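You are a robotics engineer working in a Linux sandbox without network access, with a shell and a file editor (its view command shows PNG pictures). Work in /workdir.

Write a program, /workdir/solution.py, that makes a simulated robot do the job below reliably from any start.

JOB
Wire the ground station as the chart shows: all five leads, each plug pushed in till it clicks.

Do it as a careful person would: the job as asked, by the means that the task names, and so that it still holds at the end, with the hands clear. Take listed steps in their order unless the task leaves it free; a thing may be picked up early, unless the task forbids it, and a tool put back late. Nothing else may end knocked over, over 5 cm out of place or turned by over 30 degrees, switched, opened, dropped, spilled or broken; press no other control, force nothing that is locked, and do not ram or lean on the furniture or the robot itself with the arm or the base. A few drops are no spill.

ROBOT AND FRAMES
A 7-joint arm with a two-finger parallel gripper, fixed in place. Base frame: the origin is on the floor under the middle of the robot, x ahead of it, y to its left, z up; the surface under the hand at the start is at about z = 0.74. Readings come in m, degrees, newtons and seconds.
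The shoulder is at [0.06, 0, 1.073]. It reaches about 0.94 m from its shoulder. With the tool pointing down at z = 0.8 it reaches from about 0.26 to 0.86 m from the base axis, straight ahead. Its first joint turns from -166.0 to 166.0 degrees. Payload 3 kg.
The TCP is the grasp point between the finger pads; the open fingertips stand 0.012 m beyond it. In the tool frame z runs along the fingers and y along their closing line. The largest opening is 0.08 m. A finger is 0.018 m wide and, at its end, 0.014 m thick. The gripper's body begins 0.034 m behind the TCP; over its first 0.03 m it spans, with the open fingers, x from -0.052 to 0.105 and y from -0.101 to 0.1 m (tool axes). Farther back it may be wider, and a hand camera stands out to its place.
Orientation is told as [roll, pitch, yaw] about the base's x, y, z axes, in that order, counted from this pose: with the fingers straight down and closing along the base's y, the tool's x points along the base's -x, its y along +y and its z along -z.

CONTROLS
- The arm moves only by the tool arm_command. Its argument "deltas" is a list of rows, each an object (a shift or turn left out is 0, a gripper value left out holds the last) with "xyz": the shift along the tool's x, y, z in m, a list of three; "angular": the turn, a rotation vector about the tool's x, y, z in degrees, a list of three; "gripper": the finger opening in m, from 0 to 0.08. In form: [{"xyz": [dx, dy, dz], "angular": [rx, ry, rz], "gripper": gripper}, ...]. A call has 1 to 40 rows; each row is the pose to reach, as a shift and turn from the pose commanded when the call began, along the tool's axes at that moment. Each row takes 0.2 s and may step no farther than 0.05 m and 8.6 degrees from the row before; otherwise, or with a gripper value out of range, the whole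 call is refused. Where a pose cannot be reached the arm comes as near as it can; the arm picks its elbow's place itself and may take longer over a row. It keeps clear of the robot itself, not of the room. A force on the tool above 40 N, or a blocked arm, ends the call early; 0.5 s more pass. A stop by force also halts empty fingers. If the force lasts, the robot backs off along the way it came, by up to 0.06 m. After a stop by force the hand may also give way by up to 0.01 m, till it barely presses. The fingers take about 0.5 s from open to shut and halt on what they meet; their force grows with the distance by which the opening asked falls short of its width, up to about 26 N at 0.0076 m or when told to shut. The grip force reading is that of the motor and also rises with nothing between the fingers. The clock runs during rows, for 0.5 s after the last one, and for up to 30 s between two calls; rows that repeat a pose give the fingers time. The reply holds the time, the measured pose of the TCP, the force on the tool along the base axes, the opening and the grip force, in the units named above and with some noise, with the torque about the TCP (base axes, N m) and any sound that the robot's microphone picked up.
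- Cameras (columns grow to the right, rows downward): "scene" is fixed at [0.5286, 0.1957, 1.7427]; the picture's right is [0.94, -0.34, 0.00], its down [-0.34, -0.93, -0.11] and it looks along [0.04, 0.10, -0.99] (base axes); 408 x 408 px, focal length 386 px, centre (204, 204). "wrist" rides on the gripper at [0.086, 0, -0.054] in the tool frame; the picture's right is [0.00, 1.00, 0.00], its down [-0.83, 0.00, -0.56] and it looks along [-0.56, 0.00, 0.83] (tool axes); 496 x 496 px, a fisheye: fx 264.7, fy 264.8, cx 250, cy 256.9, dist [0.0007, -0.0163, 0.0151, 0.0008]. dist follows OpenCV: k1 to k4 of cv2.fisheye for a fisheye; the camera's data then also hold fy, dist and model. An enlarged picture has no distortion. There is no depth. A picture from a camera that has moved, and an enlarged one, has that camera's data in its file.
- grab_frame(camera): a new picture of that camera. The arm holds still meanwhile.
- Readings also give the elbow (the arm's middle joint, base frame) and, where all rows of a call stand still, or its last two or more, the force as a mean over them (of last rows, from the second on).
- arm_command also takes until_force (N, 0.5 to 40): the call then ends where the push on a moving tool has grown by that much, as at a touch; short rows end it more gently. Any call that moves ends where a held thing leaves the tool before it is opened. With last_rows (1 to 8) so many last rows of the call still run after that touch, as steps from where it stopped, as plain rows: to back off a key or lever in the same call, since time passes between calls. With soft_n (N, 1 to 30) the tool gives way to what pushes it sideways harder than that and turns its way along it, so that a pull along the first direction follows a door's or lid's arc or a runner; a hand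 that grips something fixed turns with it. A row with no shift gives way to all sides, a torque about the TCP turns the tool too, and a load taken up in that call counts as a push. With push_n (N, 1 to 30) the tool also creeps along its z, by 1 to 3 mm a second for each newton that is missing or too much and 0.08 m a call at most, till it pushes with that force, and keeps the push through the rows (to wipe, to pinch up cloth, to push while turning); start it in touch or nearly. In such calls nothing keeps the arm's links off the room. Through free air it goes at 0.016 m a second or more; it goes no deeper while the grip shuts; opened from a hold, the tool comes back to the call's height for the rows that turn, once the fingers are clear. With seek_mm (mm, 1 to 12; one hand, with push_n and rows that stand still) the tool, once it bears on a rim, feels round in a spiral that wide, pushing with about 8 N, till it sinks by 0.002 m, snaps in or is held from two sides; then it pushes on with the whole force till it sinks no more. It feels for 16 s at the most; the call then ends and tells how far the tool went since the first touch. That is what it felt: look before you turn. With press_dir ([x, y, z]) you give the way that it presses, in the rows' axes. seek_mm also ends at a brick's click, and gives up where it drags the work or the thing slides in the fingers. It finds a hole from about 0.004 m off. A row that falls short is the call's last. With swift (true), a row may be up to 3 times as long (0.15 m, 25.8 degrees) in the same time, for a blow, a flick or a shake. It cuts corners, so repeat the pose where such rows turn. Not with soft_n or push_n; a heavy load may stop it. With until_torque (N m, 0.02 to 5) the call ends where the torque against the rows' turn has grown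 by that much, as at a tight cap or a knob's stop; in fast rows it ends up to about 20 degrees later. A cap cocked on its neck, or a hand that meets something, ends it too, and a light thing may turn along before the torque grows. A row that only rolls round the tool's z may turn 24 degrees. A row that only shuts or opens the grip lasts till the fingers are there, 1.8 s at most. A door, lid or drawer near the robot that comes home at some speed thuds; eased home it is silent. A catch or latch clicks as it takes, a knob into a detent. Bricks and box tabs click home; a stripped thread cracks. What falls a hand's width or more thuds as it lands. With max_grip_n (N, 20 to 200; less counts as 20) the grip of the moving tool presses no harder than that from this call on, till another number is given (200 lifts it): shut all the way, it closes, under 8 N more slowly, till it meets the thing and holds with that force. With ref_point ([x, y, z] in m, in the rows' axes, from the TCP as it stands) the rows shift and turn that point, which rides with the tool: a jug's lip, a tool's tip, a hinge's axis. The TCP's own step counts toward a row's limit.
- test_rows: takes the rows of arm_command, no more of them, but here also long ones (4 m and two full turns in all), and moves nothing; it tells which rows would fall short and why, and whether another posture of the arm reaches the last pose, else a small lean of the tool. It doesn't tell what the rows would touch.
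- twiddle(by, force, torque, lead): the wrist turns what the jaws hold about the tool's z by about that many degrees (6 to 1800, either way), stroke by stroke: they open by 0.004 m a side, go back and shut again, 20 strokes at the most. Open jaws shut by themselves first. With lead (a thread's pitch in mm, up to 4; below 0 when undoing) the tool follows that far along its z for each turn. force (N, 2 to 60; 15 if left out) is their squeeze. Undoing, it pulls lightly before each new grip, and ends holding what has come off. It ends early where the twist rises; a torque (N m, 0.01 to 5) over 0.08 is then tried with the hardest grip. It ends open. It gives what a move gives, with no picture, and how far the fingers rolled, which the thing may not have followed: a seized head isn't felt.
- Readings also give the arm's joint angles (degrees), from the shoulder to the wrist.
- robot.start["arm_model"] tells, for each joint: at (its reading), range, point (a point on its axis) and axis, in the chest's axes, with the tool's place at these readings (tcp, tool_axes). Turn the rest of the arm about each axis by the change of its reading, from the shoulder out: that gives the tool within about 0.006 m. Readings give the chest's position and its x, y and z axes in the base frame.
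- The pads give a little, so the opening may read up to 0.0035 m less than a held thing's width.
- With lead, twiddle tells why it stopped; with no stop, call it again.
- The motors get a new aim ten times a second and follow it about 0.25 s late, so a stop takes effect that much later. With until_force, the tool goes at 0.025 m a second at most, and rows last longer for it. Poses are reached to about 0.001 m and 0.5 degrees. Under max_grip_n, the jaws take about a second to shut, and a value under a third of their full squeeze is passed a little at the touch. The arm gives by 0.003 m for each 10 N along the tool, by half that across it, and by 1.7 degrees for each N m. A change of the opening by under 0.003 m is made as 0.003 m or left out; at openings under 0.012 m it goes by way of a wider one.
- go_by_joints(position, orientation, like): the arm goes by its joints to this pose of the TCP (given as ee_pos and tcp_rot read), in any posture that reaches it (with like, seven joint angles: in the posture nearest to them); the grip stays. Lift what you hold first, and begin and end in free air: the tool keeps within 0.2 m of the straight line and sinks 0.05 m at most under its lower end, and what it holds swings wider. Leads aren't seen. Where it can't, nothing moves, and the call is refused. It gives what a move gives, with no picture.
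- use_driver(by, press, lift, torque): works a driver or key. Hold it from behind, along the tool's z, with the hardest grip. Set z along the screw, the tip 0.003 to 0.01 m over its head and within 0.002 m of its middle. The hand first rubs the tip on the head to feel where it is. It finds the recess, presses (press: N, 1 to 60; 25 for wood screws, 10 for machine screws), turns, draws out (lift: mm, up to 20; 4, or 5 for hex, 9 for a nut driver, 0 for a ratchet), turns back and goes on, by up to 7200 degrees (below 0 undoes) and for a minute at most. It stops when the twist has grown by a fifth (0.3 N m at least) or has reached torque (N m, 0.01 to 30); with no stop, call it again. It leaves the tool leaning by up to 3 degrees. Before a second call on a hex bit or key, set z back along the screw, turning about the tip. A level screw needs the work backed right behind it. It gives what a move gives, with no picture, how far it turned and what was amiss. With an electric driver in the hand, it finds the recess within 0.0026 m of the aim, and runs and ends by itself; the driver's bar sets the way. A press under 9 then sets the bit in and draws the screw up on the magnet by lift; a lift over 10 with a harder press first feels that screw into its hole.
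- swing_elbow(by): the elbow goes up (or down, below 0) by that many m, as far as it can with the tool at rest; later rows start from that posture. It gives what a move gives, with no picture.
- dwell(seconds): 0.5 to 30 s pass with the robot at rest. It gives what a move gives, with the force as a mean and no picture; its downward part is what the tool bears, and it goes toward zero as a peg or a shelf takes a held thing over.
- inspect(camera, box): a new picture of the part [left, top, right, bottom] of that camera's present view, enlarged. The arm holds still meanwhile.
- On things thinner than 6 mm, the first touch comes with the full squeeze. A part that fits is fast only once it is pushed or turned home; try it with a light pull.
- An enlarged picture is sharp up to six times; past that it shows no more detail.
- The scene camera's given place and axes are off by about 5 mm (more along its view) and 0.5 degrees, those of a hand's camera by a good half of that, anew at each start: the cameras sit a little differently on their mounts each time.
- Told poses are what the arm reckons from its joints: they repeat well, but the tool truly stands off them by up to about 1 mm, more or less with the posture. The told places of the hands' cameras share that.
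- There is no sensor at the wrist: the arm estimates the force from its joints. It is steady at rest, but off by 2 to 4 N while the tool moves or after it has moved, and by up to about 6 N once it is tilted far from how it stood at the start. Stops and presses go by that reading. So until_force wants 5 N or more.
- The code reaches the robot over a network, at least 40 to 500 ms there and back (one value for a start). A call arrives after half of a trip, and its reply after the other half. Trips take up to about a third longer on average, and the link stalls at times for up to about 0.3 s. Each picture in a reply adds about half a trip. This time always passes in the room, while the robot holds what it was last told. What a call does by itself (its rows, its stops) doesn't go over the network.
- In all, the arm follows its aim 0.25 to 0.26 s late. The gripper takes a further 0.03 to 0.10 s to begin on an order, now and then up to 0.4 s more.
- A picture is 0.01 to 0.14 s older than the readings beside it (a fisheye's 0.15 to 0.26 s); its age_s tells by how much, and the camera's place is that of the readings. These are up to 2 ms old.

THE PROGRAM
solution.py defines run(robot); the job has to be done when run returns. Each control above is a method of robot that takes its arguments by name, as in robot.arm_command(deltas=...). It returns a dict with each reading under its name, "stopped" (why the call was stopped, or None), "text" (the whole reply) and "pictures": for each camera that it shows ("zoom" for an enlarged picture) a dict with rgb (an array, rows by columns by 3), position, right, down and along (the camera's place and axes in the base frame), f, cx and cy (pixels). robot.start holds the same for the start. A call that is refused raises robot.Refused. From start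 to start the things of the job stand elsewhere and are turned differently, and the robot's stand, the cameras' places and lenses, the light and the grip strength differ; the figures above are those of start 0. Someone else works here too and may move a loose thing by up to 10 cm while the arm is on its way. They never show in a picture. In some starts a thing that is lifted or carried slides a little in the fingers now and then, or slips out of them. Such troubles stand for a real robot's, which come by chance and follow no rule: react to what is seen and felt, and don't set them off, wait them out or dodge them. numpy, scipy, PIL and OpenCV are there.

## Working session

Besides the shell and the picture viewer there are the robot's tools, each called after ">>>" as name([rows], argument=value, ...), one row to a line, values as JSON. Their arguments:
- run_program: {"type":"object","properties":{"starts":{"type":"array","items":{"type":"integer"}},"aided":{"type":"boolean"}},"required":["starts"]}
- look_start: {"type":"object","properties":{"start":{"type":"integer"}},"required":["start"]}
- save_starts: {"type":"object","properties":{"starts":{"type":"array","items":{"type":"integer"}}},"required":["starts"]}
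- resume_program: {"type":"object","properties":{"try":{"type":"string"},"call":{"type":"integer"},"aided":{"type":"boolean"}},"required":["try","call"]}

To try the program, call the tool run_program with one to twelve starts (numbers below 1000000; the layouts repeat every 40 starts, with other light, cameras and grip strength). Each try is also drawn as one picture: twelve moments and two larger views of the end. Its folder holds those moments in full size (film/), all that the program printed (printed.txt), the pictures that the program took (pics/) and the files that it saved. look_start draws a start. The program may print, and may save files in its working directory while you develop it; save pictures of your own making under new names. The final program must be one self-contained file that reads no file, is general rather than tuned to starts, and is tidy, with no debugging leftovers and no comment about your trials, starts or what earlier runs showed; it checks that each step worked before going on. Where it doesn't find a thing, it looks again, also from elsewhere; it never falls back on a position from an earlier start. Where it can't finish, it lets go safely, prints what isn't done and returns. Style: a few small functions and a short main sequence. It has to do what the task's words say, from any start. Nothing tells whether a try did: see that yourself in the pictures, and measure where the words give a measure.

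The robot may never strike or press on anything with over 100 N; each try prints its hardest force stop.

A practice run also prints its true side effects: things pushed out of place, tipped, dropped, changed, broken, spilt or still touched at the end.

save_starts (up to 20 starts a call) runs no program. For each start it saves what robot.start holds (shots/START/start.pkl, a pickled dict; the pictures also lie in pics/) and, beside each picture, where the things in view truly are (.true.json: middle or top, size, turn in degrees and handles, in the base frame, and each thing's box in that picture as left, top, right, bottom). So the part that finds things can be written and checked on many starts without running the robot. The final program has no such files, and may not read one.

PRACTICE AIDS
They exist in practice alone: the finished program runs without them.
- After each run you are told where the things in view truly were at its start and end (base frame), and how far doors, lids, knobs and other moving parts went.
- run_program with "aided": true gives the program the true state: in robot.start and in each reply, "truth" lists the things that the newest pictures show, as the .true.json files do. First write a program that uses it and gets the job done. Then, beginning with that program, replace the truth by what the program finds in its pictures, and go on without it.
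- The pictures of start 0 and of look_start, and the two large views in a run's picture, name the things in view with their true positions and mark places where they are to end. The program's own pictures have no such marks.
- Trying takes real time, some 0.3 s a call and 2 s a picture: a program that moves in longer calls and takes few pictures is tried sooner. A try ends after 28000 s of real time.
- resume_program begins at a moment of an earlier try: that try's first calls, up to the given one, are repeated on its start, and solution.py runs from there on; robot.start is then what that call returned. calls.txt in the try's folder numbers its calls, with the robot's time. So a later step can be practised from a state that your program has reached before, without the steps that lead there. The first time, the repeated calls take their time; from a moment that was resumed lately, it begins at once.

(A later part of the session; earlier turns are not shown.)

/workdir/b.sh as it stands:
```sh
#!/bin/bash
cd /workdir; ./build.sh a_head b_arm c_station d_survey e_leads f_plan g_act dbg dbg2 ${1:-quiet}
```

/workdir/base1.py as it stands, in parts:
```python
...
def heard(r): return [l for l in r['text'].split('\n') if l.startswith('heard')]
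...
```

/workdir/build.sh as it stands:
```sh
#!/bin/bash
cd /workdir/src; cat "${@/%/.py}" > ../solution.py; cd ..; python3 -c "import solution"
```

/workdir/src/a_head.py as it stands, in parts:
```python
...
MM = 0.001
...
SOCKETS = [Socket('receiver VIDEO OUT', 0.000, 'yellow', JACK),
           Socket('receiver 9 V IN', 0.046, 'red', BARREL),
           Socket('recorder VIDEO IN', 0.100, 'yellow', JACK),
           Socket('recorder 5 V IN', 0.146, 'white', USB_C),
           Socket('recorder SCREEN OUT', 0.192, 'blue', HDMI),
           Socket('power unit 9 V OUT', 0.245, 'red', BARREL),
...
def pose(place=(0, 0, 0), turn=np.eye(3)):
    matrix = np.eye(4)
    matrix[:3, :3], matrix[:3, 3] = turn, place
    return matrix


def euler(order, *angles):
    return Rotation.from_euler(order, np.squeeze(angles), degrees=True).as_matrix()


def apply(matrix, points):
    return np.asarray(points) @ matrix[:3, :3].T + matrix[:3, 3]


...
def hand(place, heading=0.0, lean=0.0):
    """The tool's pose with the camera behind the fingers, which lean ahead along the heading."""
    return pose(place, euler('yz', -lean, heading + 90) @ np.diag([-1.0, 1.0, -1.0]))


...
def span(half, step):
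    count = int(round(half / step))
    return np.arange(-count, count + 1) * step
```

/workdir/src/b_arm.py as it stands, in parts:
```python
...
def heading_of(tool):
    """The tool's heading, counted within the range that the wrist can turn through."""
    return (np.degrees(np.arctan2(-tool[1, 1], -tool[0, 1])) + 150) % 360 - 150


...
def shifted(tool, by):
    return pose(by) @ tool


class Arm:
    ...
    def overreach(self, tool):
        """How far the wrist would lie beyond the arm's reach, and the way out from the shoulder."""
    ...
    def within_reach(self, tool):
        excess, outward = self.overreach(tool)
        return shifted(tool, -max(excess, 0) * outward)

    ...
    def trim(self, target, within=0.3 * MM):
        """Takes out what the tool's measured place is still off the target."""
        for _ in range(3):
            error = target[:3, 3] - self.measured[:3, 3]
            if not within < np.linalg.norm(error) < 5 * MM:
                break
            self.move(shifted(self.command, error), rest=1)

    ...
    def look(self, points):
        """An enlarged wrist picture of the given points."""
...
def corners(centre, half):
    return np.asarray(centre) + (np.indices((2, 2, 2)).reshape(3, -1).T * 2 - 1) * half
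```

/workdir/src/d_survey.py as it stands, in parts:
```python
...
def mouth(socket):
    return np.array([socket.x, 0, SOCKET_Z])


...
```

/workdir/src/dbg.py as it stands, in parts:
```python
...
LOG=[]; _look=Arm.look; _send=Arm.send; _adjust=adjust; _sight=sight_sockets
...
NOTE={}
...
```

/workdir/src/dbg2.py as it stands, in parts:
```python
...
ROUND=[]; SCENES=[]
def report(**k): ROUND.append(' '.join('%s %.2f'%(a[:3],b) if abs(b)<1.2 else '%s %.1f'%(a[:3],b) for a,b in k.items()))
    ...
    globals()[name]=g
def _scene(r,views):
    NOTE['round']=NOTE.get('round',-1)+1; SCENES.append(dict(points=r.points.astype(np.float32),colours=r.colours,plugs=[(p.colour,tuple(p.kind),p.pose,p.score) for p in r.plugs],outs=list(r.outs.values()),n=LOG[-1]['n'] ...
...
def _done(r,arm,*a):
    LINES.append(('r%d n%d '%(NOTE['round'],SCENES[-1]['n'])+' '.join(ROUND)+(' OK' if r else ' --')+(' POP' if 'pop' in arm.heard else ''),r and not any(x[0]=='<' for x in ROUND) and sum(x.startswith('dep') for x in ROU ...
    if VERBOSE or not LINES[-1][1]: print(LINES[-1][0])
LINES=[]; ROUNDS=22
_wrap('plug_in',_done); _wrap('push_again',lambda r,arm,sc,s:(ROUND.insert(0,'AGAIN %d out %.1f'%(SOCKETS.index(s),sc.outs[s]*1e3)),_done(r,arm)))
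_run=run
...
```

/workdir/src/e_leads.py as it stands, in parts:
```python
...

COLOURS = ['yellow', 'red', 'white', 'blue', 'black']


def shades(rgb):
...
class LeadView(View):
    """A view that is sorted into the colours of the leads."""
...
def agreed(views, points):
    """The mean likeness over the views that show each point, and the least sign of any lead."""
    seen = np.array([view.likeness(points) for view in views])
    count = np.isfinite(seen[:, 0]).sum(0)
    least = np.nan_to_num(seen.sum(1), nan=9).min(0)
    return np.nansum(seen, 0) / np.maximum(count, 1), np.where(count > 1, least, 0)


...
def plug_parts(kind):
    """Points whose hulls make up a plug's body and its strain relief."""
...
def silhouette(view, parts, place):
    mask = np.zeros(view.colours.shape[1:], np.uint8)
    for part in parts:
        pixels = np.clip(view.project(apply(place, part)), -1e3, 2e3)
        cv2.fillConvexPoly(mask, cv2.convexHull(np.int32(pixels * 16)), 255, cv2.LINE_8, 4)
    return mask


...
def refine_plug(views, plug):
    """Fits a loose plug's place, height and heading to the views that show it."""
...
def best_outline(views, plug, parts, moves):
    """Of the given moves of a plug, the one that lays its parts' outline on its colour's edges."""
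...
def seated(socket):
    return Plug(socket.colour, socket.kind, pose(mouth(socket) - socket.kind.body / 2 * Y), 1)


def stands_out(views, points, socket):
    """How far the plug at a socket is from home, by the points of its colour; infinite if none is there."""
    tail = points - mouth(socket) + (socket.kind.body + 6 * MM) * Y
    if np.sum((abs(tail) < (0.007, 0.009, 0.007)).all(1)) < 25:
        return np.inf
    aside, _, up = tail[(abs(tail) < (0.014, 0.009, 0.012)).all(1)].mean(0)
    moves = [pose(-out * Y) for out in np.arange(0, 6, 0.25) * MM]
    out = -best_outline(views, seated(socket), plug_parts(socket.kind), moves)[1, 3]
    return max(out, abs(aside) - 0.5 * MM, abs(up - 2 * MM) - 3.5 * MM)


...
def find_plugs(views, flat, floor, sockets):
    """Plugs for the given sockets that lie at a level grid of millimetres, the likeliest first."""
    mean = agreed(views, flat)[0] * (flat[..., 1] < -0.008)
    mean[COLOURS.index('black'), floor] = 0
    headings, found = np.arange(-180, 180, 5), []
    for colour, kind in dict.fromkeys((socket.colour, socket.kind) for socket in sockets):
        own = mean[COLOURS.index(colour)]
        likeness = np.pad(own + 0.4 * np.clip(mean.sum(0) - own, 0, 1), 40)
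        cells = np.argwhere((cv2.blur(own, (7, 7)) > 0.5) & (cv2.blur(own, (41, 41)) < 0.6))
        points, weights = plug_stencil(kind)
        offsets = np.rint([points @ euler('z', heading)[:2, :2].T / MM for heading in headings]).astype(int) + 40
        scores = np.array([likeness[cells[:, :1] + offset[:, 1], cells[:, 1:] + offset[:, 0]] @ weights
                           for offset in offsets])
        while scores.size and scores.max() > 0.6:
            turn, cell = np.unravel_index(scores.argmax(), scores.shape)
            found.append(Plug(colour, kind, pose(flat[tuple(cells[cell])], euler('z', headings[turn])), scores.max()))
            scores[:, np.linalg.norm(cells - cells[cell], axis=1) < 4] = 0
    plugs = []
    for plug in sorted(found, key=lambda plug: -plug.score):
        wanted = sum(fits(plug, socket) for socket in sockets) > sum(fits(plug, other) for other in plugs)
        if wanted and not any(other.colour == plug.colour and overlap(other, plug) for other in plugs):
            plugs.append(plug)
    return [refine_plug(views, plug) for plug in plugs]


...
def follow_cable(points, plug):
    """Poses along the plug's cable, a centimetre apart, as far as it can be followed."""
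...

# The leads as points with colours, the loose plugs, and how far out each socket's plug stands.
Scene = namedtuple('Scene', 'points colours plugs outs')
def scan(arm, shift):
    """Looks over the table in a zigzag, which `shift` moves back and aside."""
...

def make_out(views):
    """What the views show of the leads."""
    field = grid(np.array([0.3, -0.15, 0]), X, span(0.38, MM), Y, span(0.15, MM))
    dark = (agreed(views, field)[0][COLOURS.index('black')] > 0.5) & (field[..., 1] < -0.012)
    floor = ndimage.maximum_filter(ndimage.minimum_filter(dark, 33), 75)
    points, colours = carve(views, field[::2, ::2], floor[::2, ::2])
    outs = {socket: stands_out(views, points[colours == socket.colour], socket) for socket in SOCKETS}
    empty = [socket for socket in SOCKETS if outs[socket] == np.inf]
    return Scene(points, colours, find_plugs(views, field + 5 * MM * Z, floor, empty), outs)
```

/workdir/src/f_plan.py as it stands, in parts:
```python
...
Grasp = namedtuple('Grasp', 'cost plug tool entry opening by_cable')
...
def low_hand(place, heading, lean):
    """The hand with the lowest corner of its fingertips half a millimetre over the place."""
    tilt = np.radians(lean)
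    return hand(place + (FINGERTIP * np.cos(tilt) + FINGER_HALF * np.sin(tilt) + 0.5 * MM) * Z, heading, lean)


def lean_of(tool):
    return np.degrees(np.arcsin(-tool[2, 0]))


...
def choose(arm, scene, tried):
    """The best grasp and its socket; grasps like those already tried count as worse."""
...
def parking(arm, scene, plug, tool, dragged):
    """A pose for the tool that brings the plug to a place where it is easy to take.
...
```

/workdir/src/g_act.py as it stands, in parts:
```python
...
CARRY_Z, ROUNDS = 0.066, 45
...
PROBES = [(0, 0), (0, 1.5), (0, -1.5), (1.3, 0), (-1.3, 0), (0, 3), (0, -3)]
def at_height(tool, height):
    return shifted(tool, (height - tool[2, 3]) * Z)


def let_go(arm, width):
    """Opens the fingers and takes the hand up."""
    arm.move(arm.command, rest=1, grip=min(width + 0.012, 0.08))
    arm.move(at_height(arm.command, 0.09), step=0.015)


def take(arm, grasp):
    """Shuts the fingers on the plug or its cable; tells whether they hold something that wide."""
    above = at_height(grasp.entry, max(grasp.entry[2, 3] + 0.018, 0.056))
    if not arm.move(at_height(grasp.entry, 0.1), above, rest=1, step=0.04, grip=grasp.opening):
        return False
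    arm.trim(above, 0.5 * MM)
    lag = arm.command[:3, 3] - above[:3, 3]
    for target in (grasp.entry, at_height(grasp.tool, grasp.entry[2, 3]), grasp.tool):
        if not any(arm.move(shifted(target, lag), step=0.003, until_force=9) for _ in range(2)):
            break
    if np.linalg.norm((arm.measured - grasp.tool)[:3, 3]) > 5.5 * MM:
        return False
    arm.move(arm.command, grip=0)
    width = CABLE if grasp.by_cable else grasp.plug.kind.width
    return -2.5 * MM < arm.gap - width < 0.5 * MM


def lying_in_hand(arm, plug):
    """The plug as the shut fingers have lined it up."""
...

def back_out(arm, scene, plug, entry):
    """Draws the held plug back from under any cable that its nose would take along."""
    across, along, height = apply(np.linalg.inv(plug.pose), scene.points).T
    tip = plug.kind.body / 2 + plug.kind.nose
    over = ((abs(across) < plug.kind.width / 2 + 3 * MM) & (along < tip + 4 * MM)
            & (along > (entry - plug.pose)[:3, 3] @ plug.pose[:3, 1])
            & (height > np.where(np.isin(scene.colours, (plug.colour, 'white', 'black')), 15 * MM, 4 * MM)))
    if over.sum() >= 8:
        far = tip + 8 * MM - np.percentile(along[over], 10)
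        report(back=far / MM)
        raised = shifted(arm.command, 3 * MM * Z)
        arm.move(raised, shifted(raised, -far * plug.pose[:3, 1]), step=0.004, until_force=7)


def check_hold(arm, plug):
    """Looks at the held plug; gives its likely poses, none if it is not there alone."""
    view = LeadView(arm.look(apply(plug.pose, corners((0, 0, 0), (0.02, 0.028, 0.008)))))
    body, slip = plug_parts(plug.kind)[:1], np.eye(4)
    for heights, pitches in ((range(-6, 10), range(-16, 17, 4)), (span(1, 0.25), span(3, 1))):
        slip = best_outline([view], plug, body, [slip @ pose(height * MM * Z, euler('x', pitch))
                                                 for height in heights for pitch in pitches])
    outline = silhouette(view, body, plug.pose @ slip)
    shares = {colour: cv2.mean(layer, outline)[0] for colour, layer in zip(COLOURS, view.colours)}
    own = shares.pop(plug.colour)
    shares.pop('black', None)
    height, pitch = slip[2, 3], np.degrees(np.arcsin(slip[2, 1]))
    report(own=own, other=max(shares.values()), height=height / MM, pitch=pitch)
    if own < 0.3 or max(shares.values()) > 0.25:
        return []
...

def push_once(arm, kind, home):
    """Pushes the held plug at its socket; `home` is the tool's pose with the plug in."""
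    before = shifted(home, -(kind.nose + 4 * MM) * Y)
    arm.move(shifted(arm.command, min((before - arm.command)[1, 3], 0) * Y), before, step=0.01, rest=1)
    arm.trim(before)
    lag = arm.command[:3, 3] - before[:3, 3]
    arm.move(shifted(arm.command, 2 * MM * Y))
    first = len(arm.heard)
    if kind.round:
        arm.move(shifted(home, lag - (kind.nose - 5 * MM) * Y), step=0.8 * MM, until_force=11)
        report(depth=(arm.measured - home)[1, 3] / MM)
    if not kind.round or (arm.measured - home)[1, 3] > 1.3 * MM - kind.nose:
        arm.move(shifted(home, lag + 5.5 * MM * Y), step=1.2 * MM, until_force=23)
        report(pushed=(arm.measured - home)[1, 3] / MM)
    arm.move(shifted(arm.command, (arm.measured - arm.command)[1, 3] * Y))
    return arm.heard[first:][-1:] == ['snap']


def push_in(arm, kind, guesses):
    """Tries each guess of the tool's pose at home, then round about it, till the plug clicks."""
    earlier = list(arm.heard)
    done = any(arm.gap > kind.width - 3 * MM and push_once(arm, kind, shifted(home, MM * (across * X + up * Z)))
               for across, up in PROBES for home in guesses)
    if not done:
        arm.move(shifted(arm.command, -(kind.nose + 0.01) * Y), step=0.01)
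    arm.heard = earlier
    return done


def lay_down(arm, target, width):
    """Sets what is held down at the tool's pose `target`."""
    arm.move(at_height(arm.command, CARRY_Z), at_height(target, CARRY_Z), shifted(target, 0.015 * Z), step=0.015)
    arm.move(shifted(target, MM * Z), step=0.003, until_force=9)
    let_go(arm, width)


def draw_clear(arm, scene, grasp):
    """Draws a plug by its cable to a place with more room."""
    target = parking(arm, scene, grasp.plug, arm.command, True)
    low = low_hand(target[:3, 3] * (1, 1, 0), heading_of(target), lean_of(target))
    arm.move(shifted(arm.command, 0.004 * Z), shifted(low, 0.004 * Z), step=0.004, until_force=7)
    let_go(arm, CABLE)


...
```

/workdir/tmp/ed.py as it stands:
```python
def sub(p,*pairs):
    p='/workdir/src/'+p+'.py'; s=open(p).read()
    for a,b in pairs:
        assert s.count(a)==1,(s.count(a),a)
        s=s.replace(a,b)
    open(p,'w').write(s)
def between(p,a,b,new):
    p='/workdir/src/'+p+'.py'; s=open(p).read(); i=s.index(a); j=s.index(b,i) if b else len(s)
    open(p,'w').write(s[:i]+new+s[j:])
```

View /workdir/tmp/m.png

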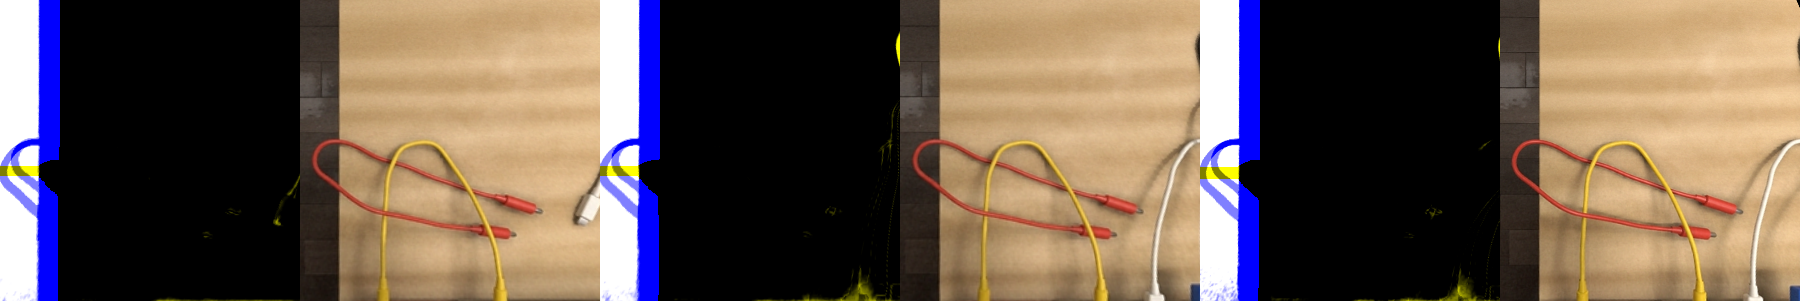

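```bash
cd /workdir; cat > tmp/e1.py <<'E'
from ed import *
sub('e_leads',
("""    dark = (agreed(views, field)[0][COLOURS.index('black')] > 0.5) & (field[..., 1] < -0.012)
    floor = ndimage.maximum_filter(ndimage.minimum_filter(dark, 33), 75)
""","""    no_wood = (agreed(views, field)[0].sum(0) > 0.5) & (field[..., 1] < -0.012)
    floor = ndimage.maximum_filter(ndimage.minimum_filter(no_wood, 33), 75)
"""),
("""    return Scene(points, colours, find_plugs(views, field + 5 * MM * Z, floor, empty), outs)""",
"""    plugs = [refine_plug(views, facing(points[colours == plug.colour], plug))
             for plug in find_plugs(views, field + 5 * MM * Z, floor, empty)]
    return Scene(points, colours, plugs, outs)"""),
("""    return [refine_plug(views, plug) for plug in plugs]
""","""    return plugs
"""),
("""# The leads as points with""","""def facing(points, plug):
    \"\"\"The plug, turned about if its cable leaves at the end that was taken for its nose.\"\"\"
    turned = plug._replace(pose=plug.pose @ pose(-4 * MM * Y, euler('z', 180)))
    return turned if len(follow_cable(points, turned)) > len(follow_cable(points, plug)) + 2 else plug


# The leads as points with"""),
("""    \"\"\"How far the plug at a socket is from home, by the points of its colour; infinite if none is there.\"\"\"
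""","""    \"\"\"How far the plug at a socket seems from home; `CROOKED` if it is, infinite if none is there.\"\"\"
"""),
("""    moves = [pose(-out * Y) for out in np.arange(0, 6, 0.25) * MM]
    out = -best_outline(views, seated(socket), plug_parts(socket.kind), moves)[1, 3]
    return max(out, abs(aside) - 0.5 * MM, abs(up - 2 * MM) - 3.5 * MM)
""","""    if abs(aside) > 4.2 * MM or abs(up - 2 * MM) > 7 * MM:
        return CROOKED
    moves = [pose(-out * Y) for out in np.arange(0, 6, 0.25) * MM]
    return -best_outline(views, seated(socket), plug_parts(socket.kind), moves)[1, 3]
"""),
("""COLOURS = ['yellow', 'red', 'white', 'blue', 'black']
""","""COLOURS = ['yellow', 'red', 'white', 'blue', 'black']
CROOKED = 0.01
"""))
between('g_act','def back_out','def push_once','''def back_out(arm, scene, plug, entry):
    """Draws the held plug back from under any cable that its nose would take along."""
    across, along, height = apply(np.linalg.inv(plug.pose), scene.points).T
    tip = plug.kind.body / 2 + plug.kind.nose
    behind = np.where(scene.colours == plug.colour, 0.01, (entry - plug.pose)[:3, 3] @ plug.pose[:3, 1])
    over = ((abs(across) < plug.kind.width / 2 + 3 * MM) & (along < tip + 4 * MM) & (along > behind)
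            & (height > np.where(np.isin(scene.colours, (plug.colour, 'white', 'black')), 15 * MM, 4 * MM)))
    if over.sum() >= 15:
        far = tip + 8 * MM - np.percentile(along[over], 10)
        report(back=far / MM)
        raised = shifted(arm.command, 3 * MM * Z)
        arm.move(raised, shifted(raised, -far * plug.pose[:3, 1]), step=0.004, until_force=7)


def check_hold(arm, plug, moves):
    """Looks at the held plug; gives the move of it that fits best, or None if it is not there alone."""
    view = LeadView(arm.look(apply(plug.pose, corners((0, 0, 0), (0.02, 0.028, 0.008)))))
    body = plug_parts(plug.kind)[:1]
    move = best_outline([view], plug, body, moves)
    outline = silhouette(view, body, plug.pose @ move)
    shares = {colour: cv2.mean(layer, outline)[0] for colour, layer in zip(COLOURS, view.colours)}
    own = shares.pop(plug.colour)
    shares.pop('black', None)
    report(own=own, other=max(shares.values()), along=move[1, 3] / MM, pitch=np.degrees(np.arcsin(move[2, 1])))
    return move if own > 0.3 and max(shares.values()) < 0.1 else None


''')
between('g_act','def push_once','def lay_down','''def push_once(arm, kind, home):
    """Pushes the held plug at its socket; `home` is the tool's pose with the plug in."""
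    before = shifted(home, -(kind.nose + 4 * MM) * Y)
    arm.move(shifted(arm.command, min((before - arm.command)[1, 3], 0) * Y), before, step=0.01, rest=1)
    arm.trim(before)
    lag = arm.command[:3, 3] - before[:3, 3]
    arm.move(shifted(arm.command, 2 * MM * Y))
    first = len(arm.heard)
    if kind.round:
        arm.move(shifted(home, lag - (kind.nose - 5 * MM) * Y), step=0.8 * MM, until_force=11)
        report(depth=(arm.measured - home)[1, 3] / MM)
    if not kind.round or (arm.measured - home)[1, 3] > 1.3 * MM - kind.nose:
        arm.move(shifted(home, lag + 7 * MM * Y), step=1.2 * MM, until_force=23)
        report(pushed=(arm.measured - home)[1, 3] / MM)
    arm.move(shifted(arm.command, (arm.measured - arm.command)[1, 3] * Y))
    return arm.heard[first:][-1:] == ['snap']


def push_in(arm, kind, home):
    """Tries the tool's pose `home`, then places round about it, till the plug clicks."""
    for across, up in PROBES:
        if arm.gap > kind.width - 3 * MM and push_once(arm, kind, shifted(home, MM * (across * X + up * Z))):
            return True
    arm.move(shifted(arm.command, -(kind.nose + 0.01) * Y), step=0.01)
    return False


''')
between('g_act','def draw_clear','def run','''def draw_clear(arm, scene, plug, start):
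    """Draws a plug, which the tool took at `start`, along the table to a place with more room."""
    target = parking(arm, scene, plug, start, True)
    low = low_hand(target[:3, 3] * (1, 1, 0), heading_of(target), lean_of(target))
    arm.move(at_height(arm.command, start[2, 3] + 0.004), shifted(low, 0.004 * Z), step=0.004, until_force=7)
    let_go(arm, arm.gap)


def aim(arm, plug, held, socket):
    """Carries the plug before its socket; gives the tool's pose for having it home, or None."""
    if not arm.move(at_height(arm.command, CARRY_Z), arm.within_reach(hand((socket.x, -0.125, CARRY_Z), 0, -8)),
                    step=0.02, rest=1):
        return None
    pivot = np.linalg.inv(held)[1, 3] * Y
    turns = [pose(pivot) @ pose(turn=euler('x', pitch)) @ pose(-pivot) for pitch in range(-36, 37)]
    turn = check_hold(arm, plug._replace(pose=arm.measured @ held), turns)
    if turn is None:
        return None
    home = seated(socket).pose @ np.linalg.inv(held @ turn)
    if abs(turn[2, 1]) < 0.06 or arm.overreach(home)[0] > 0:
        home = seated(socket).pose @ np.linalg.inv(held)
    return home if abs(turn[2, 1]) < 0.25 else None


def plug_in(arm, scene, grasp, socket):
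    """Takes a loose plug to its socket; tells whether it clicked home."""
    if not take(arm, grasp):
        let_go(arm, grasp.opening - 0.012)
        return False
    start = arm.measured
    if grasp.by_cable:
        draw_clear(arm, scene, grasp.plug, start)
        return False
    plug = lying_in_hand(arm, grasp.plug)
    held = np.linalg.inv(start) @ plug.pose
    back_out(arm, scene, plug, grasp.entry)
    slide = check_hold(arm, plug._replace(pose=arm.measured @ held), [pose(by * Y) for by in span(8 * MM, 0.25 * MM)])
    if slide is None:
        draw_clear(arm, scene, plug, start)
        return False
    home = aim(arm, plug, held @ slide, socket)
    if (home is not None and arm.move(shifted(home, (0, -socket.kind.nose - 0.02, 0.017)), step=0.015)
            and push_in(arm, socket.kind, home)):
        let_go(arm, socket.kind.width)
        return True
    if arm.gap > 2 * MM:
        lay_down(arm, parking(arm, scene, plug, start, False), socket.kind.width)
    else:
        let_go(arm, socket.kind.width)
    return False


def push_again(arm, socket):
    """Takes a plug that hangs in its socket unclicked or crooked, and pushes it in anew."""
    lean = next((lean for lean in (0, 3, 6, 10) if arm.overreach(hand(mouth(socket), 0, lean))[0] < 0), 13)
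    home = hand(seated(socket).pose[:3, 3] + (0, -3 * MM, 4 * MM), 0, lean)
    tool = shifted(home, -2 * MM * Y)
    taken = take(arm, Grasp(0, seated(socket), tool, tool, socket.kind.width + 0.016, False))
    if taken and not push_in(arm, socket.kind, home):
        lay_down(arm, low_hand((socket.x, -0.11, 0), 0, lean), socket.kind.width)
        return False
    let_go(arm, socket.kind.width)
    return taken


def still_home(scene, clicked, heard):
    """Of the sockets in the list of clicks, those whose plugs are still home.

    Every snap is one more plug at home and every pop one fewer; the pictures tell which it was.
    """
    kept = {socket for socket in clicked if scene.outs[socket] < CROOKED}
    surest = sorted(kept, key=lambda socket: scene.outs[socket] - 4 * MM * clicked.count(socket))
    return surest[:max(heard.count('snap') - heard.count('pop'), 0)]


def wire(arm):
    """Plugs in one end after another, looking the table over each time; gives the sockets done."""
    clicked, tried, blind = [], [], 0
    for turn in range(ROUNDS + 1):
        scene = make_out(scan(arm, (0, 0.012, -0.012)[turn % 3] + 0.03 * blind))
        home = still_home(scene, clicked, arm.heard)
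        if len(home) == len(SOCKETS) or blind == 3 or turn == ROUNDS:
            return home
        clicked = [socket for socket in clicked if socket in home]
        hanging = [socket for socket in SOCKETS if scene.outs[socket] < np.inf and socket not in home]
        grasp, socket = (None, hanging[0]) if hanging else choose(arm, scene, tried)
        blind = blind + 1 if socket is None else 0
        if socket is None:
            continue
        if plug_in(arm, scene, grasp, socket) if grasp else push_again(arm, socket):
            clicked += [socket] * (1 if grasp else 2)
        elif grasp:
            tried.append(grasp)


''')
sub('g_act',("""    arm.move(arm.command, grip=0)
""","""    any(arm.move(arm.command, grip=0) for _ in range(2))
"""))
sub('dbg2',("""lambda r,arm,sc,s:(ROUND.insert(0,'AGAIN %d out %.1f'%(SOCKETS.index(s),sc.outs[s]*1e3))""","""lambda r,arm,s:(ROUND.insert(0,'AGAIN %d out %.1f'%(SOCKETS.index(s),SCENES[-1]['outs'][SOCKETS.index(s)]*1e3))"""),
("""+(' POP' if 'pop' in arm.heard else '')""",""),("ROUNDS=22","ROUNDS=26"))
open('/workdir/src/dbg2.py','a').write('''
_check=check_hold
def check_hold(arm,plug,moves):
    NOTE['plug']=(plug.colour,tuple(plug.kind),plug.pose); r=_check(arm,plug,moves); LOG[-1]['tag']='check_hold'; LOG[-1]['move']=r; return r
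''')
E
./py tmp/e1.py; ./b.sh verbose; sed -n 60,80p dev.py
```

```text
    L=pickle.load(open(d+'/log.pkl','rb'))
    F=sorted(glob.glob(d+'/pics/*_zoom.png'),key=lambda f:int(os.path.basename(f).split('_')[0]))
    for l,f in zip(L,F[len(F)-len(L):]): l['file']=f; l['run']=os.path.basename(d)
    return L
```

```bash
cd /workdir; cat > tmp/e2.py <<'E'
from ed import *
between('g_act','def still_home','def run','''def still_home(scene, clicked, renewed, heard):
    """Of the sockets whose plugs have clicked, those that have kept them.

    Every snap is one more plug at home and every pop one fewer; the pictures tell which it was.
    """
    kept = [socket for socket in clicked if scene.outs[socket] < CROOKED]
    kept.sort(key=lambda socket: scene.outs[socket] - 6 * MM * renewed.count(socket))
    return kept[:max(heard.count('snap') - heard.count('pop'), 0)]


def wire(arm):
    """Plugs in one end after another, looking the table over each time; gives the sockets done."""
    clicked, tried, renewed, bare, blind = [], [], [], None, 0
    for turn in range(ROUNDS + 1):
        scene = make_out(scan(arm, (0, 0.012, -0.012)[turn % 3] + 0.03 * blind), bare)
        clicked, bare = still_home(scene, clicked, renewed, arm.heard), None
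        if len(clicked) == len(SOCKETS) or blind == 3 or turn == ROUNDS:
            return clicked
        hanging = [socket for socket in SOCKETS if scene.outs[socket] < np.inf and socket not in clicked]
        grasp, socket = (None, min(hanging, key=renewed.count)) if hanging else choose(arm, scene, tried)
        blind = blind + 1 if socket is None else 0
        if hanging:
            renewed.append(socket)
            if push_again(arm, socket):
                clicked.append(socket)
            else:
                bare = socket
        elif grasp:
            if plug_in(arm, scene, grasp, socket):
                clicked.append(socket)
            else:
                tried.append(grasp)


''')
sub('e_leads',('''def make_out(views):
    """What the views show of the leads."""''','''def make_out(views, bare):
    """What the views show of the leads; `bare` is a socket that was felt to be empty, or None."""'''),
("""    outs = {socket: stands_out(views, points[colours == socket.colour], socket) for socket in SOCKETS}
""","""    outs = {socket: np.inf if socket == bare else stands_out(views, points[colours == socket.colour], socket)
            for socket in SOCKETS}
"""))
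sub('dbg2',("def _scene(r,views):","def _scene(r,views,bare):"))
E
./py tmp/e2.py; ./b.sh quiet
```

```text
(no output)
```

>>> run_program(starts=[73,79,48,42,43,44], aided=true)

```text
start 73: the program ran to its end; ended at 1036 s after 703 calls; force stops 0; side effects: none; picture: runs/023_start73/film.png
truly, at the start (base frame, m): yellow lead middle [0.351, 0.412, 0.744]; yellow lead plug middle [0.395, 0.491, 0.747], turned 160.0 degrees; yellow lead plug middle [0.422, 0.48, 0.745], turned 126.0 degrees; red lead middle [0.465, 0.372, 0.742]; red lead plug middle [0.522, 0.474, 0.745], turned -45.0 degrees; red lead plug middle [0.562, 0.442, 0.745], turned -43.0 degrees; white lead middle [0.395, 0.351, 0.746]; white lead plug middle [0.495, 0.363, 0.748], turned -94.0 degrees; white lead plug middle [0.492, 0.339, 0.746], turned -84.0 degrees; blue lead middle [0.581, 0.237, 0.742]; blue lead plug middle [0.649, 0.332, 0.745], turned -47.0 degrees; blue lead plug middle [0.682, 0.297, 0.745], turned -47.0 degrees; black lead middle [0.626, 0.123, 0.742]; black lead plug middle [0.656, 0.216, 0.745], turned -31.0 degrees; black lead plug middle [0.697, 0.191, 0.745], turned -31.0 degrees
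truly, at the end (base frame, m): yellow lead middle [0.458, 0.478, 0.76]; yellow lead plug middle [0.556, 0.511, 0.776], turned 134.0 degrees; yellow lead plug middle [0.485, 0.582, 0.776], turned 135.0 degrees; red lead middle [0.512, 0.404, 0.758]; red lead plug middle [0.516, 0.547, 0.776], turned -45.0 degrees; red lead plug middle [0.656, 0.406, 0.776], turned -45.0 degrees; white lead middle [0.592, 0.373, 0.767]; white lead plug middle [0.587, 0.477, 0.776], turned -45.0 degrees; white lead plug middle [0.69, 0.374, 0.776], turned -45.0 degrees; blue lead middle [0.619, 0.3, 0.757]; blue lead plug middle [0.619, 0.443, 0.776], turned -45.0 degrees; blue lead plug middle [0.764, 0.298, 0.776], turned -45.0 degrees; black lead middle [0.748, 0.255, 0.809]; black lead plug middle [0.722, 0.34, 0.777], turned -43.0 degrees; black lead plug middle [0.801, 0.261, 0.776], turned -44.0 degrees; lithium cell middle [1.025, 0.014, 0.779], turned 135.0 degrees
r0 n38 8 blu (338,-73,6) h-1 s1.03 c0.2 a-3 | dz -0.1 gap -0.8 | own 0.99 oth 0.00 alo 1.5 pit 0.00 own 0.99 oth 0.00 alo -0.00 pit 1.00 pus -5.7 pus -7.5 pus -3.4 pus -3.6 pus -0.53 pus -7.4 pus -2.8 park (349,-89) --
r1 n115 4 blu (292,-72,5) h11 s0.96 c0.2 a-3 | dz -0.3 gap -0.8 | own 1.00 oth 0.00 alo 1.5 pit 0.00 own 0.97 oth 0.00 alo -0.18 pit -17.0 park (290,-89) --
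r7 n308 2 yel (-37,-40,8) h53 s1.22 c7.6 CABLE a-68 m-16 z53 | dz 0.2 gap -4.0 MISS | --
r8 n329 2 yel (-36,-40,7) h55 s1.20 c8.0 CABLE a-89 m-12 | dz -0.0 gap -1.9 | park (9,-99) --
r10 n383 5 red (150,-56,5) h1 s1.24 c0.2 a-3 | dz -0.1 gap -1.5 | own 0.93 oth 0.00 alo -2.2 pit 0.00 own 0.89 oth 0.00 alo -0.01 pit 9.0 dep -12.2 dep -8.5 dep -12.2 dep -12.1 dep -12.0 dep -8.7 dep -6.7 pus -1.5 park (150,-79) --
r11 n459 5 red (148,-82,4) h7 s1.20 c0.2 a-3 | dz 0.3 gap -1.5 | own 0.91 oth 0.00 alo -1.5 pit 0.00 own 0.92 oth 0.00 alo -0.01 pit 6.0 dep -11.3 dep -10.8 dep -11.6 dep -11.3 dep -10.7 dep -7.5 pus -0.89 OK
   !! short 577 [-0.0009 -0.0089 -0.003 ]
r12 n528 1 red (113,-74,5) h33 s1.16 c2.3 a-3 e(15,-3,13) | dz 0.8 gap -1.2 | bac 15.3 own 0.95 oth 0.00 alo -1.2 pit 0.00 own 0.92 oth 0.00 alo -0.03 pit 10.0 dep -8.7 dep -7.9 dep -9.4 dep -8.7 dep -9.7 dep -6.6 pus -2.1 dep -7.6 pus -7.6 park (139,-69) --
10 of 10 plugs have clicked home.
rounds 16 cal 35 0.22 outs [5.8, 2.0, 1.5, 0.2, 0.2, 0.8, 0.2, 1.5, 0.2, 2.0] real 936

start 79: the program ran to its end; ended at 620 s after 441 calls; force stops 0; side effects: none; picture: runs/023_start79/film.png
truly, at the start (base frame, m): yellow lead middle [0.372, 0.417, 0.747]; yellow lead plug middle [0.339, 0.521, 0.745], turned -8.0 degrees; yellow lead plug middle [0.474, 0.483, 0.747], turned -48.0 degrees; red lead middle [0.336, 0.433, 0.744]; red lead plug middle [0.448, 0.456, 0.745], turned -90.0 degrees; red lead plug middle [0.454, 0.423, 0.745], turned -83.0 degrees; white lead middle [0.487, 0.278, 0.742]; white lead plug middle [0.501, 0.378, 0.744], turned -19.0 degrees; white lead plug middle [0.545, 0.363, 0.744], turned -26.0 degrees; blue lead middle [0.531, 0.221, 0.743]; blue lead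 plug middle [0.614, 0.308, 0.745], turned -57.0 degrees; blue lead plug middle [0.635, 0.264, 0.745], turned -50.0 degrees; black lead middle [0.47, 0.175, 0.745]; black lead plug middle [0.495, 0.267, 0.746], turned -31.0 degrees; black lead plug middle [0.541, 0.246, 0.745], turned -33.0 degrees
truly, at the end (base frame, m): yellow lead middle [0.381, 0.484, 0.76]; yellow lead plug middle [0.415, 0.582, 0.776], turned -45.0 degrees; yellow lead plug middle [0.485, 0.511, 0.776], turned -46.0 degrees; red lead middle [0.443, 0.402, 0.76]; red lead plug middle [0.445, 0.546, 0.777], turned -44.0 degrees; red lead plug middle [0.586, 0.406, 0.776], turned -45.0 degrees; white lead middle [0.502, 0.362, 0.759]; white lead plug middle [0.517, 0.477, 0.776], turned -45.0 degrees; white lead plug middle [0.619, 0.374, 0.776], turned -45.0 degrees; blue lead middle [0.549, 0.3, 0.757]; blue lead plug middle [0.548, 0.443, 0.776], turned -45.0 degrees; blue lead plug middle [0.694, 0.298, 0.776], turned -45.0 degrees; black lead middle [0.628, 0.235, 0.761]; black lead plug middle [0.651, 0.341, 0.776], turned -45.0 degrees; black lead plug middle [0.731, 0.261, 0.776], turned -45.0 degrees; lithium cell middle [0.955, 0.014, 0.779], turned 135.0 degrees
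r6 n233 9 bla (323,-138,6) h-24 s0.98 c7.2 CABLE a-70 | dz -0.1 gap -2.0 | park (279,-199) --
r8 n291 7 bla (227,-147,8) h85 s0.95 c6.6 a0 m20 z17 | dz -0.2 gap -1.4 | bac 20.7 own 0.77 oth 0.10 alo -5.0 pit 0.00 own 0.93 oth 0.00 alo 0.00 pit 1.00 dep -7.9 dep -8.5 dep -12.1 dep -7.3 pus -2.5 OK
r9 n347 5 red (139,-95,5) h-40 s1.19 c8.0 CABLE a-40 e(1,-15,13) | dz 0.2 gap -1.7 | park (140,-129) --
r11 n400 1 red (59,-69,7) h19 s1.21 c0.2 a-3 | dz 0.4 gap -1.1 | own 0.89 oth 0.00 alo 1.8 pit 0.00 own 0.92 oth 0.00 alo -0.00 pit 1.00 dep -9.0 dep -6.1 pus 0.42 OK
10 of 10 plugs have clicked home.
rounds 12 cal 35 0.10 outs [1.0, 0.8, 0.5, 0.5, 0.2, 0.5, 0.0, 0.0, 0.0, 0.0] real 565

start 48: the program ran to its end; ended at 666 s after 480 calls; force stops 0; side effects: none; picture: runs/023_start48/film.png
truly, at the start (base frame, m): yellow lead middle [0.324, 0.579, 0.742]; yellow lead plug middle [0.36, 0.671, 0.745], turned -34.0 degrees; yellow lead plug middle [0.4, 0.645, 0.745], turned -37.0 degrees; red lead middle [0.366, 0.517, 0.742]; red lead plug middle [0.454, 0.596, 0.745], turned -62.0 degrees; red lead plug middle [0.477, 0.554, 0.745], turned -61.0 degrees; white lead middle [0.461, 0.428, 0.742]; white lead plug middle [0.516, 0.513, 0.744], turned -46.0 degrees; white lead plug middle [0.549, 0.478, 0.744], turned -46.0 degrees; blue lead middle [0.601, 0.319, 0.742]; blue lead plug middle [0.632, 0.432, 0.745], turned -27.0 degrees; blue lead plug middle [0.675, 0.41, 0.745], turned -28.0 degrees; black lead middle [0.634, 0.233, 0.742]; black lead plug middle [0.644, 0.329, 0.745], turned -20.0 degrees; black lead plug middle [0.688, 0.315, 0.745], turned -19.0 degrees
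truly, at the end (base frame, m): yellow lead middle [0.382, 0.623, 0.759]; yellow lead plug middle [0.415, 0.723, 0.776], turned -45.0 degrees; yellow lead plug middle [0.485, 0.652, 0.776], turned -45.0 degrees; red lead middle [0.441, 0.546, 0.758]; red lead plug middle [0.445, 0.688, 0.776], turned -45.0 degrees; red lead plug middle [0.586, 0.548, 0.776], turned -45.0 degrees; white lead middle [0.506, 0.499, 0.763]; white lead plug middle [0.517, 0.619, 0.776], turned -45.0 degrees; white lead plug middle [0.619, 0.516, 0.776], turned -45.0 degrees; blue lead middle [0.548, 0.442, 0.757]; blue lead plug middle [0.548, 0.585, 0.776], turned -45.0 degrees; blue lead plug middle [0.694, 0.439, 0.776], turned -45.0 degrees; black lead middle [0.629, 0.376, 0.76]; black lead plug middle [0.651, 0.482, 0.776], turned -46.0 degrees; black lead plug middle [0.731, 0.402, 0.776], turned -45.0 degrees; lithium cell middle [0.955, 0.156, 0.779], turned 135.0 degrees
r2 n103 7 bla (401,-41,4) h13 s1.01 c6.0 CABLE a-40 | dz 0.9 gap -1.8 | park (410,-79) --
r3 n126 7 bla (391,-67,5) h25 s1.00 c1.2 a-7 | dz 0.2 gap -1.3 | bac 13.3 own 0.91 oth 0.02 alo -6.2 pit 0.00 own 0.99 oth 0.00 alo 0.02 pit -22.0 park (390,-89) --
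r5 n188 8 blu (366,-45,6) h-37 s0.98 c6.8 CABLE a-60 | dz 0.6 gap -1.5 | park (320,-110) --
r12 n406 3 whi (211,-72,5) h29 s1.00 c12.1 CABLE a-37 m-4 e(27,12,13) | dz 0.8 gap -1.3 | park (230,-59) --
r13 n429 3 whi (227,-52,5) h19 s0.97 c8.0 CABLE a-38 e(14,-6,13) | dz 0.7 gap -1.3 | park (260,-89) --
10 of 10 plugs have clicked home.
rounds 15 cal 35 0.15 outs [0.8, 1.2, 0.8, 0.8, 0.2, 1.0, 0.2, 0.2, 0.5, 1.5] real 585

start 42: the program ran to its end; ended at 656 s after 515 calls; force stops 0; side effects: none; picture: runs/023_start42/film.png
truly, at the start (base frame, m): yellow lead middle [0.406, 0.464, 0.742]; yellow lead plug middle [0.455, 0.551, 0.745], turned -43.0 degrees; yellow lead plug middle [0.49, 0.518, 0.745], turned -43.0 degrees; red lead middle [0.434, 0.365, 0.742]; red lead plug middle [0.487, 0.47, 0.745], turned -39.0 degrees; red lead plug middle [0.525, 0.44, 0.745], turned -39.0 degrees; white lead middle [0.541, 0.288, 0.742]; white lead plug middle [0.593, 0.375, 0.744], turned -44.0 degrees; white lead plug middle [0.627, 0.341, 0.744], turned -44.0 degrees; blue lead middle [0.615, 0.241, 0.745]; blue lead plug middle [0.676, 0.341, 0.745], turned -43.0 degrees; blue lead plug middle [0.711, 0.308, 0.745], turned -43.0 degrees; black lead middle [0.59, 0.174, 0.744]; black lead plug middle [0.636, 0.26, 0.745], turned -41.0 degrees; black lead plug middle [0.672, 0.228, 0.745], turned -42.0 degrees
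truly, at the end (base frame, m): yellow lead middle [0.453, 0.481, 0.762]; yellow lead plug middle [0.485, 0.582, 0.776], turned -45.0 degrees; yellow lead plug middle [0.556, 0.511, 0.776], turned -45.0 degrees; red lead middle [0.513, 0.404, 0.758]; red lead plug middle [0.516, 0.547, 0.776], turned -45.0 degrees; red lead plug middle [0.655, 0.405, 0.776], turned -46.0 degrees; white lead middle [0.575, 0.36, 0.759]; white lead plug middle [0.587, 0.477, 0.776], turned -45.0 degrees; white lead plug middle [0.689, 0.374, 0.776], turned -45.0 degrees; blue lead middle [0.621, 0.298, 0.761]; blue lead plug middle [0.619, 0.443, 0.776], turned -45.0 degrees; blue lead plug middle [0.764, 0.298, 0.776], turned -45.0 degrees; black lead middle [0.697, 0.234, 0.763]; black lead plug middle [0.72, 0.34, 0.775], turned -46.0 degrees; black lead plug middle [0.801, 0.261, 0.776], turned -45.0 degrees; lithium cell middle [1.025, 0.014, 0.779], turned 135.0 degrees
r0 n38 0 yel (0,-57,3) h1 s1.26 c0.2 a-3 | dz 0.2 gap -1.2 | own 0.90 oth 0.00 alo 0.25 pit 0.00 own 0.79 oth 0.00 alo -0.01 pit 4.0 dep -14.0 dep -8.5 pus -0.10 OK
r2 n109 5 red (129,-84,4) h5 s1.26 c0.2 a-3 | dz 0.4 gap -1.2 | own 0.92 oth 0.00 alo -1.00 pit 0.00 own 0.91 oth 0.00 alo -0.02 pit 7.0 dep -11.5 dep -7.5 pus -0.74 OK
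r3 n149 1 red (82,-86,5) h41 s1.10 c2.8 a0 l3 e(-15,0,13) | dz 0.2 gap -1.2 | own 0.96 oth 0.00 alo -1.8 pit 0.00 own 0.88 oth 0.00 alo 0.10 pit 16.0 park (50,-79) --
r4 n176 1 red (50,-76,5) h37 s1.27 c0.6 a-3 m-10 | dz 0.2 gap -0.9 | own 0.90 oth 0.00 alo -0.50 pit 0.00 own 0.90 oth 0.00 alo -0.02 pit 7.0 dep -12.4 dep -7.7 dep -12.2 dep -11.6 dep -7.3 pus -1.9 OK
r6 n266 3 whi (217,-68,5) h31 s1.14 c2.4 a0 l10 | dz 3.6 gap -1.1 | own 0.83 oth 0.00 alo 4.8 pit 0.00 own 0.59 oth 0.00 alo -0.29 pit 22.0 park (200,-59) --
r9 n357 7 bla (334,-132,3) h62 s1.08 c2.5 a0 e(12,-6,5) | dz 3.3 gap -1.2 | own 0.96 oth 0.03 alo 1.5 pit 0.00 own 0.97 oth 0.00 alo -0.00 pit 4.0 dep -9.3 dep -6.5 pus -4.7 dep -9.6 dep -9.6 dep -8.6 dep -6.6 pus -0.08 OK
r11 n460 4 blu (304,-52,5) h19 s0.83 c6.0 CABLE a-40 m-4 | dz 0.4 gap -1.2 | park (309,-119) --
10 of 10 plugs have clicked home.
rounds 13 cal 35 0.13 outs [1.5, 1.5, 1.0, 0.0, 0.8, 2.8, 0.5, 3.8, 1.0, 2.5] real 640

start 43: the program ran to its end; ended at 833 s after 585 calls; force stops 0; side effects: none; picture: runs/023_start43/film.png
truly, at the start (base frame, m): yellow lead middle [0.209, 0.56, 0.742]; yellow lead plug middle [0.275, 0.634, 0.745], turned -56.0 degrees; yellow lead plug middle [0.302, 0.594, 0.745], turned -56.0 degrees; red lead middle [0.24, 0.465, 0.742]; red lead plug middle [0.319, 0.552, 0.745], turned -54.0 degrees; red lead plug middle [0.347, 0.513, 0.745], turned -54.0 degrees; white lead middle [0.345, 0.393, 0.742]; white lead plug middle [0.375, 0.488, 0.744], turned -27.0 degrees; white lead plug middle [0.417, 0.466, 0.744], turned -27.0 degrees; blue lead middle [0.405, 0.325, 0.754]; blue lead plug middle [0.475, 0.412, 0.745], turned -61.0 degrees; blue lead plug middle [0.498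, 0.37, 0.745], turned -61.0 degrees; black lead middle [0.311, 0.293, 0.743]; black lead plug middle [0.379, 0.363, 0.745], turned -57.0 degrees; black lead plug middle [0.405, 0.322, 0.746], turned -60.0 degrees
truly, at the end (base frame, m): yellow lead middle [0.276, 0.588, 0.76]; yellow lead plug middle [0.309, 0.688, 0.776], turned -45.0 degrees; yellow lead plug middle [0.379, 0.617, 0.776], turned -45.0 degrees; red lead middle [0.332, 0.515, 0.757]; red lead plug middle [0.339, 0.653, 0.776], turned -45.0 degrees; red lead plug middle [0.479, 0.512, 0.775], turned -47.0 degrees; white lead middle [0.393, 0.471, 0.759]; white lead plug middle [0.411, 0.583, 0.776], turned -45.0 degrees; white lead plug middle [0.512, 0.48, 0.776], turned -46.0 degrees; blue lead middle [0.445, 0.408, 0.765]; blue lead plug middle [0.442, 0.549, 0.776], turned -45.0 degrees; blue lead plug middle [0.587, 0.404, 0.775], turned -46.0 degrees; black lead middle [0.522, 0.342, 0.76]; black lead plug middle [0.545, 0.447, 0.777], turned -45.0 degrees; black lead plug middle [0.625, 0.367, 0.776], turned -45.0 degrees; wiring chart middle [0.689, 0.652, 0.888], turned -57.0 degrees
r1 n72 2 yel (77,-71,6) h-34 s1.25 c1.0 a0 m10 | dz 1.0 gap -1.4 | own 0.87 oth 0.00 alo 2.0 pit 0.00 own 0.81 oth 0.00 alo -0.01 pit 5.0 dep -13.2 dep -8.9 pus 0.82 OK
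r3 n147 1 red (104,-96,5) h38 s1.20 c2.6 a-3 e(16,-20,5) | dz 0.5 gap -1.1 | bac 18.6 own 0.93 oth 0.00 alo -1.00 pit 0.00 own 0.90 oth 0.00 alo -0.04 pit 13.0 dep -11.4 dep -10.8 dep -11.3 dep -11.5 dep -11.5 dep -9.8 dep -10.9 park (130,-99) --
r4 n225 1 red (121,-89,5) h22 s1.27 c0.2 a-3 | dz 0.5 gap -0.9 | own 0.93 oth 0.00 alo -1.00 pit 0.00 own 0.89 oth 0.00 alo -0.04 pit 13.0 dep -11.6 dep -10.4 dep -11.2 dep -11.2 dep -11.3 dep -9.2 dep -11.4 park (140,-89) --
r9 n422 8 blu (358,-96,6) h-50 s1.11 c0.2 a-3 | dz 0.4 gap -0.8 | own 0.93 oth 0.00 alo 1.2 pit 0.00 own 0.99 oth 0.00 alo -0.01 pit 3.0 pus -7.9 pus -7.8 pus 0.97 OK
r10 n466 9 bla (321,-143,6) h-53 s0.77 c7.1 CABLE a-60 m4 | dz 0.9 gap -1.3 | park (280,-189) --
r12 n521 7 bla (305,-120,4) h66 s1.24 c0.8 a-3 m10 | dz 0.5 gap -1.1 | own 0.92 oth 0.03 alo 1.2 pit 0.00 own 0.96 oth 0.00 alo -0.03 pit 7.0 dep -10.9 dep -10.4 dep -11.1 dep -10.4 dep -10.1 dep -7.5 pus -0.91 OK
10 of 10 plugs have clicked home.
rounds 13 cal 35 0.11 outs [0.8, 0.5, 1.0, 0.2, 0.0, 0.5, 0.2, 1.8, 0.5, 0.8] real 735

start 44: the program ran to its end; ended at 510 s after 387 calls; force stops 0; side effects: none; picture: runs/023_start44/film.png
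truly, at the start (base frame, m): yellow lead middle [0.253, 0.537, 0.742]; yellow lead plug middle [0.312, 0.618, 0.745], turned -48.0 degrees; yellow lead plug middle [0.339, 0.585, 0.745], turned -48.0 degrees; red lead middle [0.273, 0.504, 0.744]; red lead plug middle [0.385, 0.543, 0.745], turned -76.0 degrees; red lead plug middle [0.388, 0.507, 0.745], turned -78.0 degrees; white lead middle [0.335, 0.376, 0.742]; white lead plug middle [0.399, 0.455, 0.744], turned -52.0 degrees; white lead plug middle [0.428, 0.416, 0.744], turned -52.0 degrees; blue lead middle [0.443, 0.315, 0.742]; blue lead plug middle [0.526, 0.398, 0.745], turned -57.0 degrees; blue lead plug middle [0.552, 0.358, 0.745], turned -57.0 degrees; black lead middle [0.457, 0.204, 0.742]; black lead plug middle [0.533, 0.265, 0.745], turned -65.0 degrees; black lead plug middle [0.553, 0.222, 0.745], turned -65.0 degrees
truly, at the end (base frame, m): yellow lead middle [0.31, 0.555, 0.758]; yellow lead plug middle [0.344, 0.652, 0.776], turned -45.0 degrees; yellow lead plug middle [0.414, 0.582, 0.776], turned -46.0 degrees; red lead middle [0.371, 0.475, 0.758]; red lead plug middle [0.374, 0.617, 0.776], turned -45.0 degrees; red lead plug middle [0.515, 0.477, 0.776], turned -45.0 degrees; white lead middle [0.428, 0.436, 0.758]; white lead plug middle [0.446, 0.548, 0.775], turned -45.0 degrees; white lead plug middle [0.548, 0.445, 0.776], turned -46.0 degrees; blue lead middle [0.479, 0.369, 0.759]; blue lead plug middle [0.477, 0.514, 0.776], turned -45.0 degrees; blue lead plug middle [0.623, 0.368, 0.776], turned -45.0 degrees; black lead middle [0.557, 0.307, 0.759]; black lead plug middle [0.58, 0.412, 0.776], turned -45.0 degrees; black lead plug middle [0.66, 0.332, 0.776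], turned -45.0 degrees; wiring chart middle [0.71, 0.697, 0.888], turned -55.0 degrees
r9 n331 7 bla (359,-92,5) h47 s1.05 c0.5 a0 | dz 0.9 gap -1.0 | own 0.69 oth 0.25 alo 1.8 pit 0.00 park (339,-79) --
10 of 10 plugs have clicked home.
rounds 11 cal 35 0.11 outs [0.2, 1.8, 2.0, 0.2, 0.0, 1.0, 0.0, 2.3, 0.5, 2.8] real 485
```

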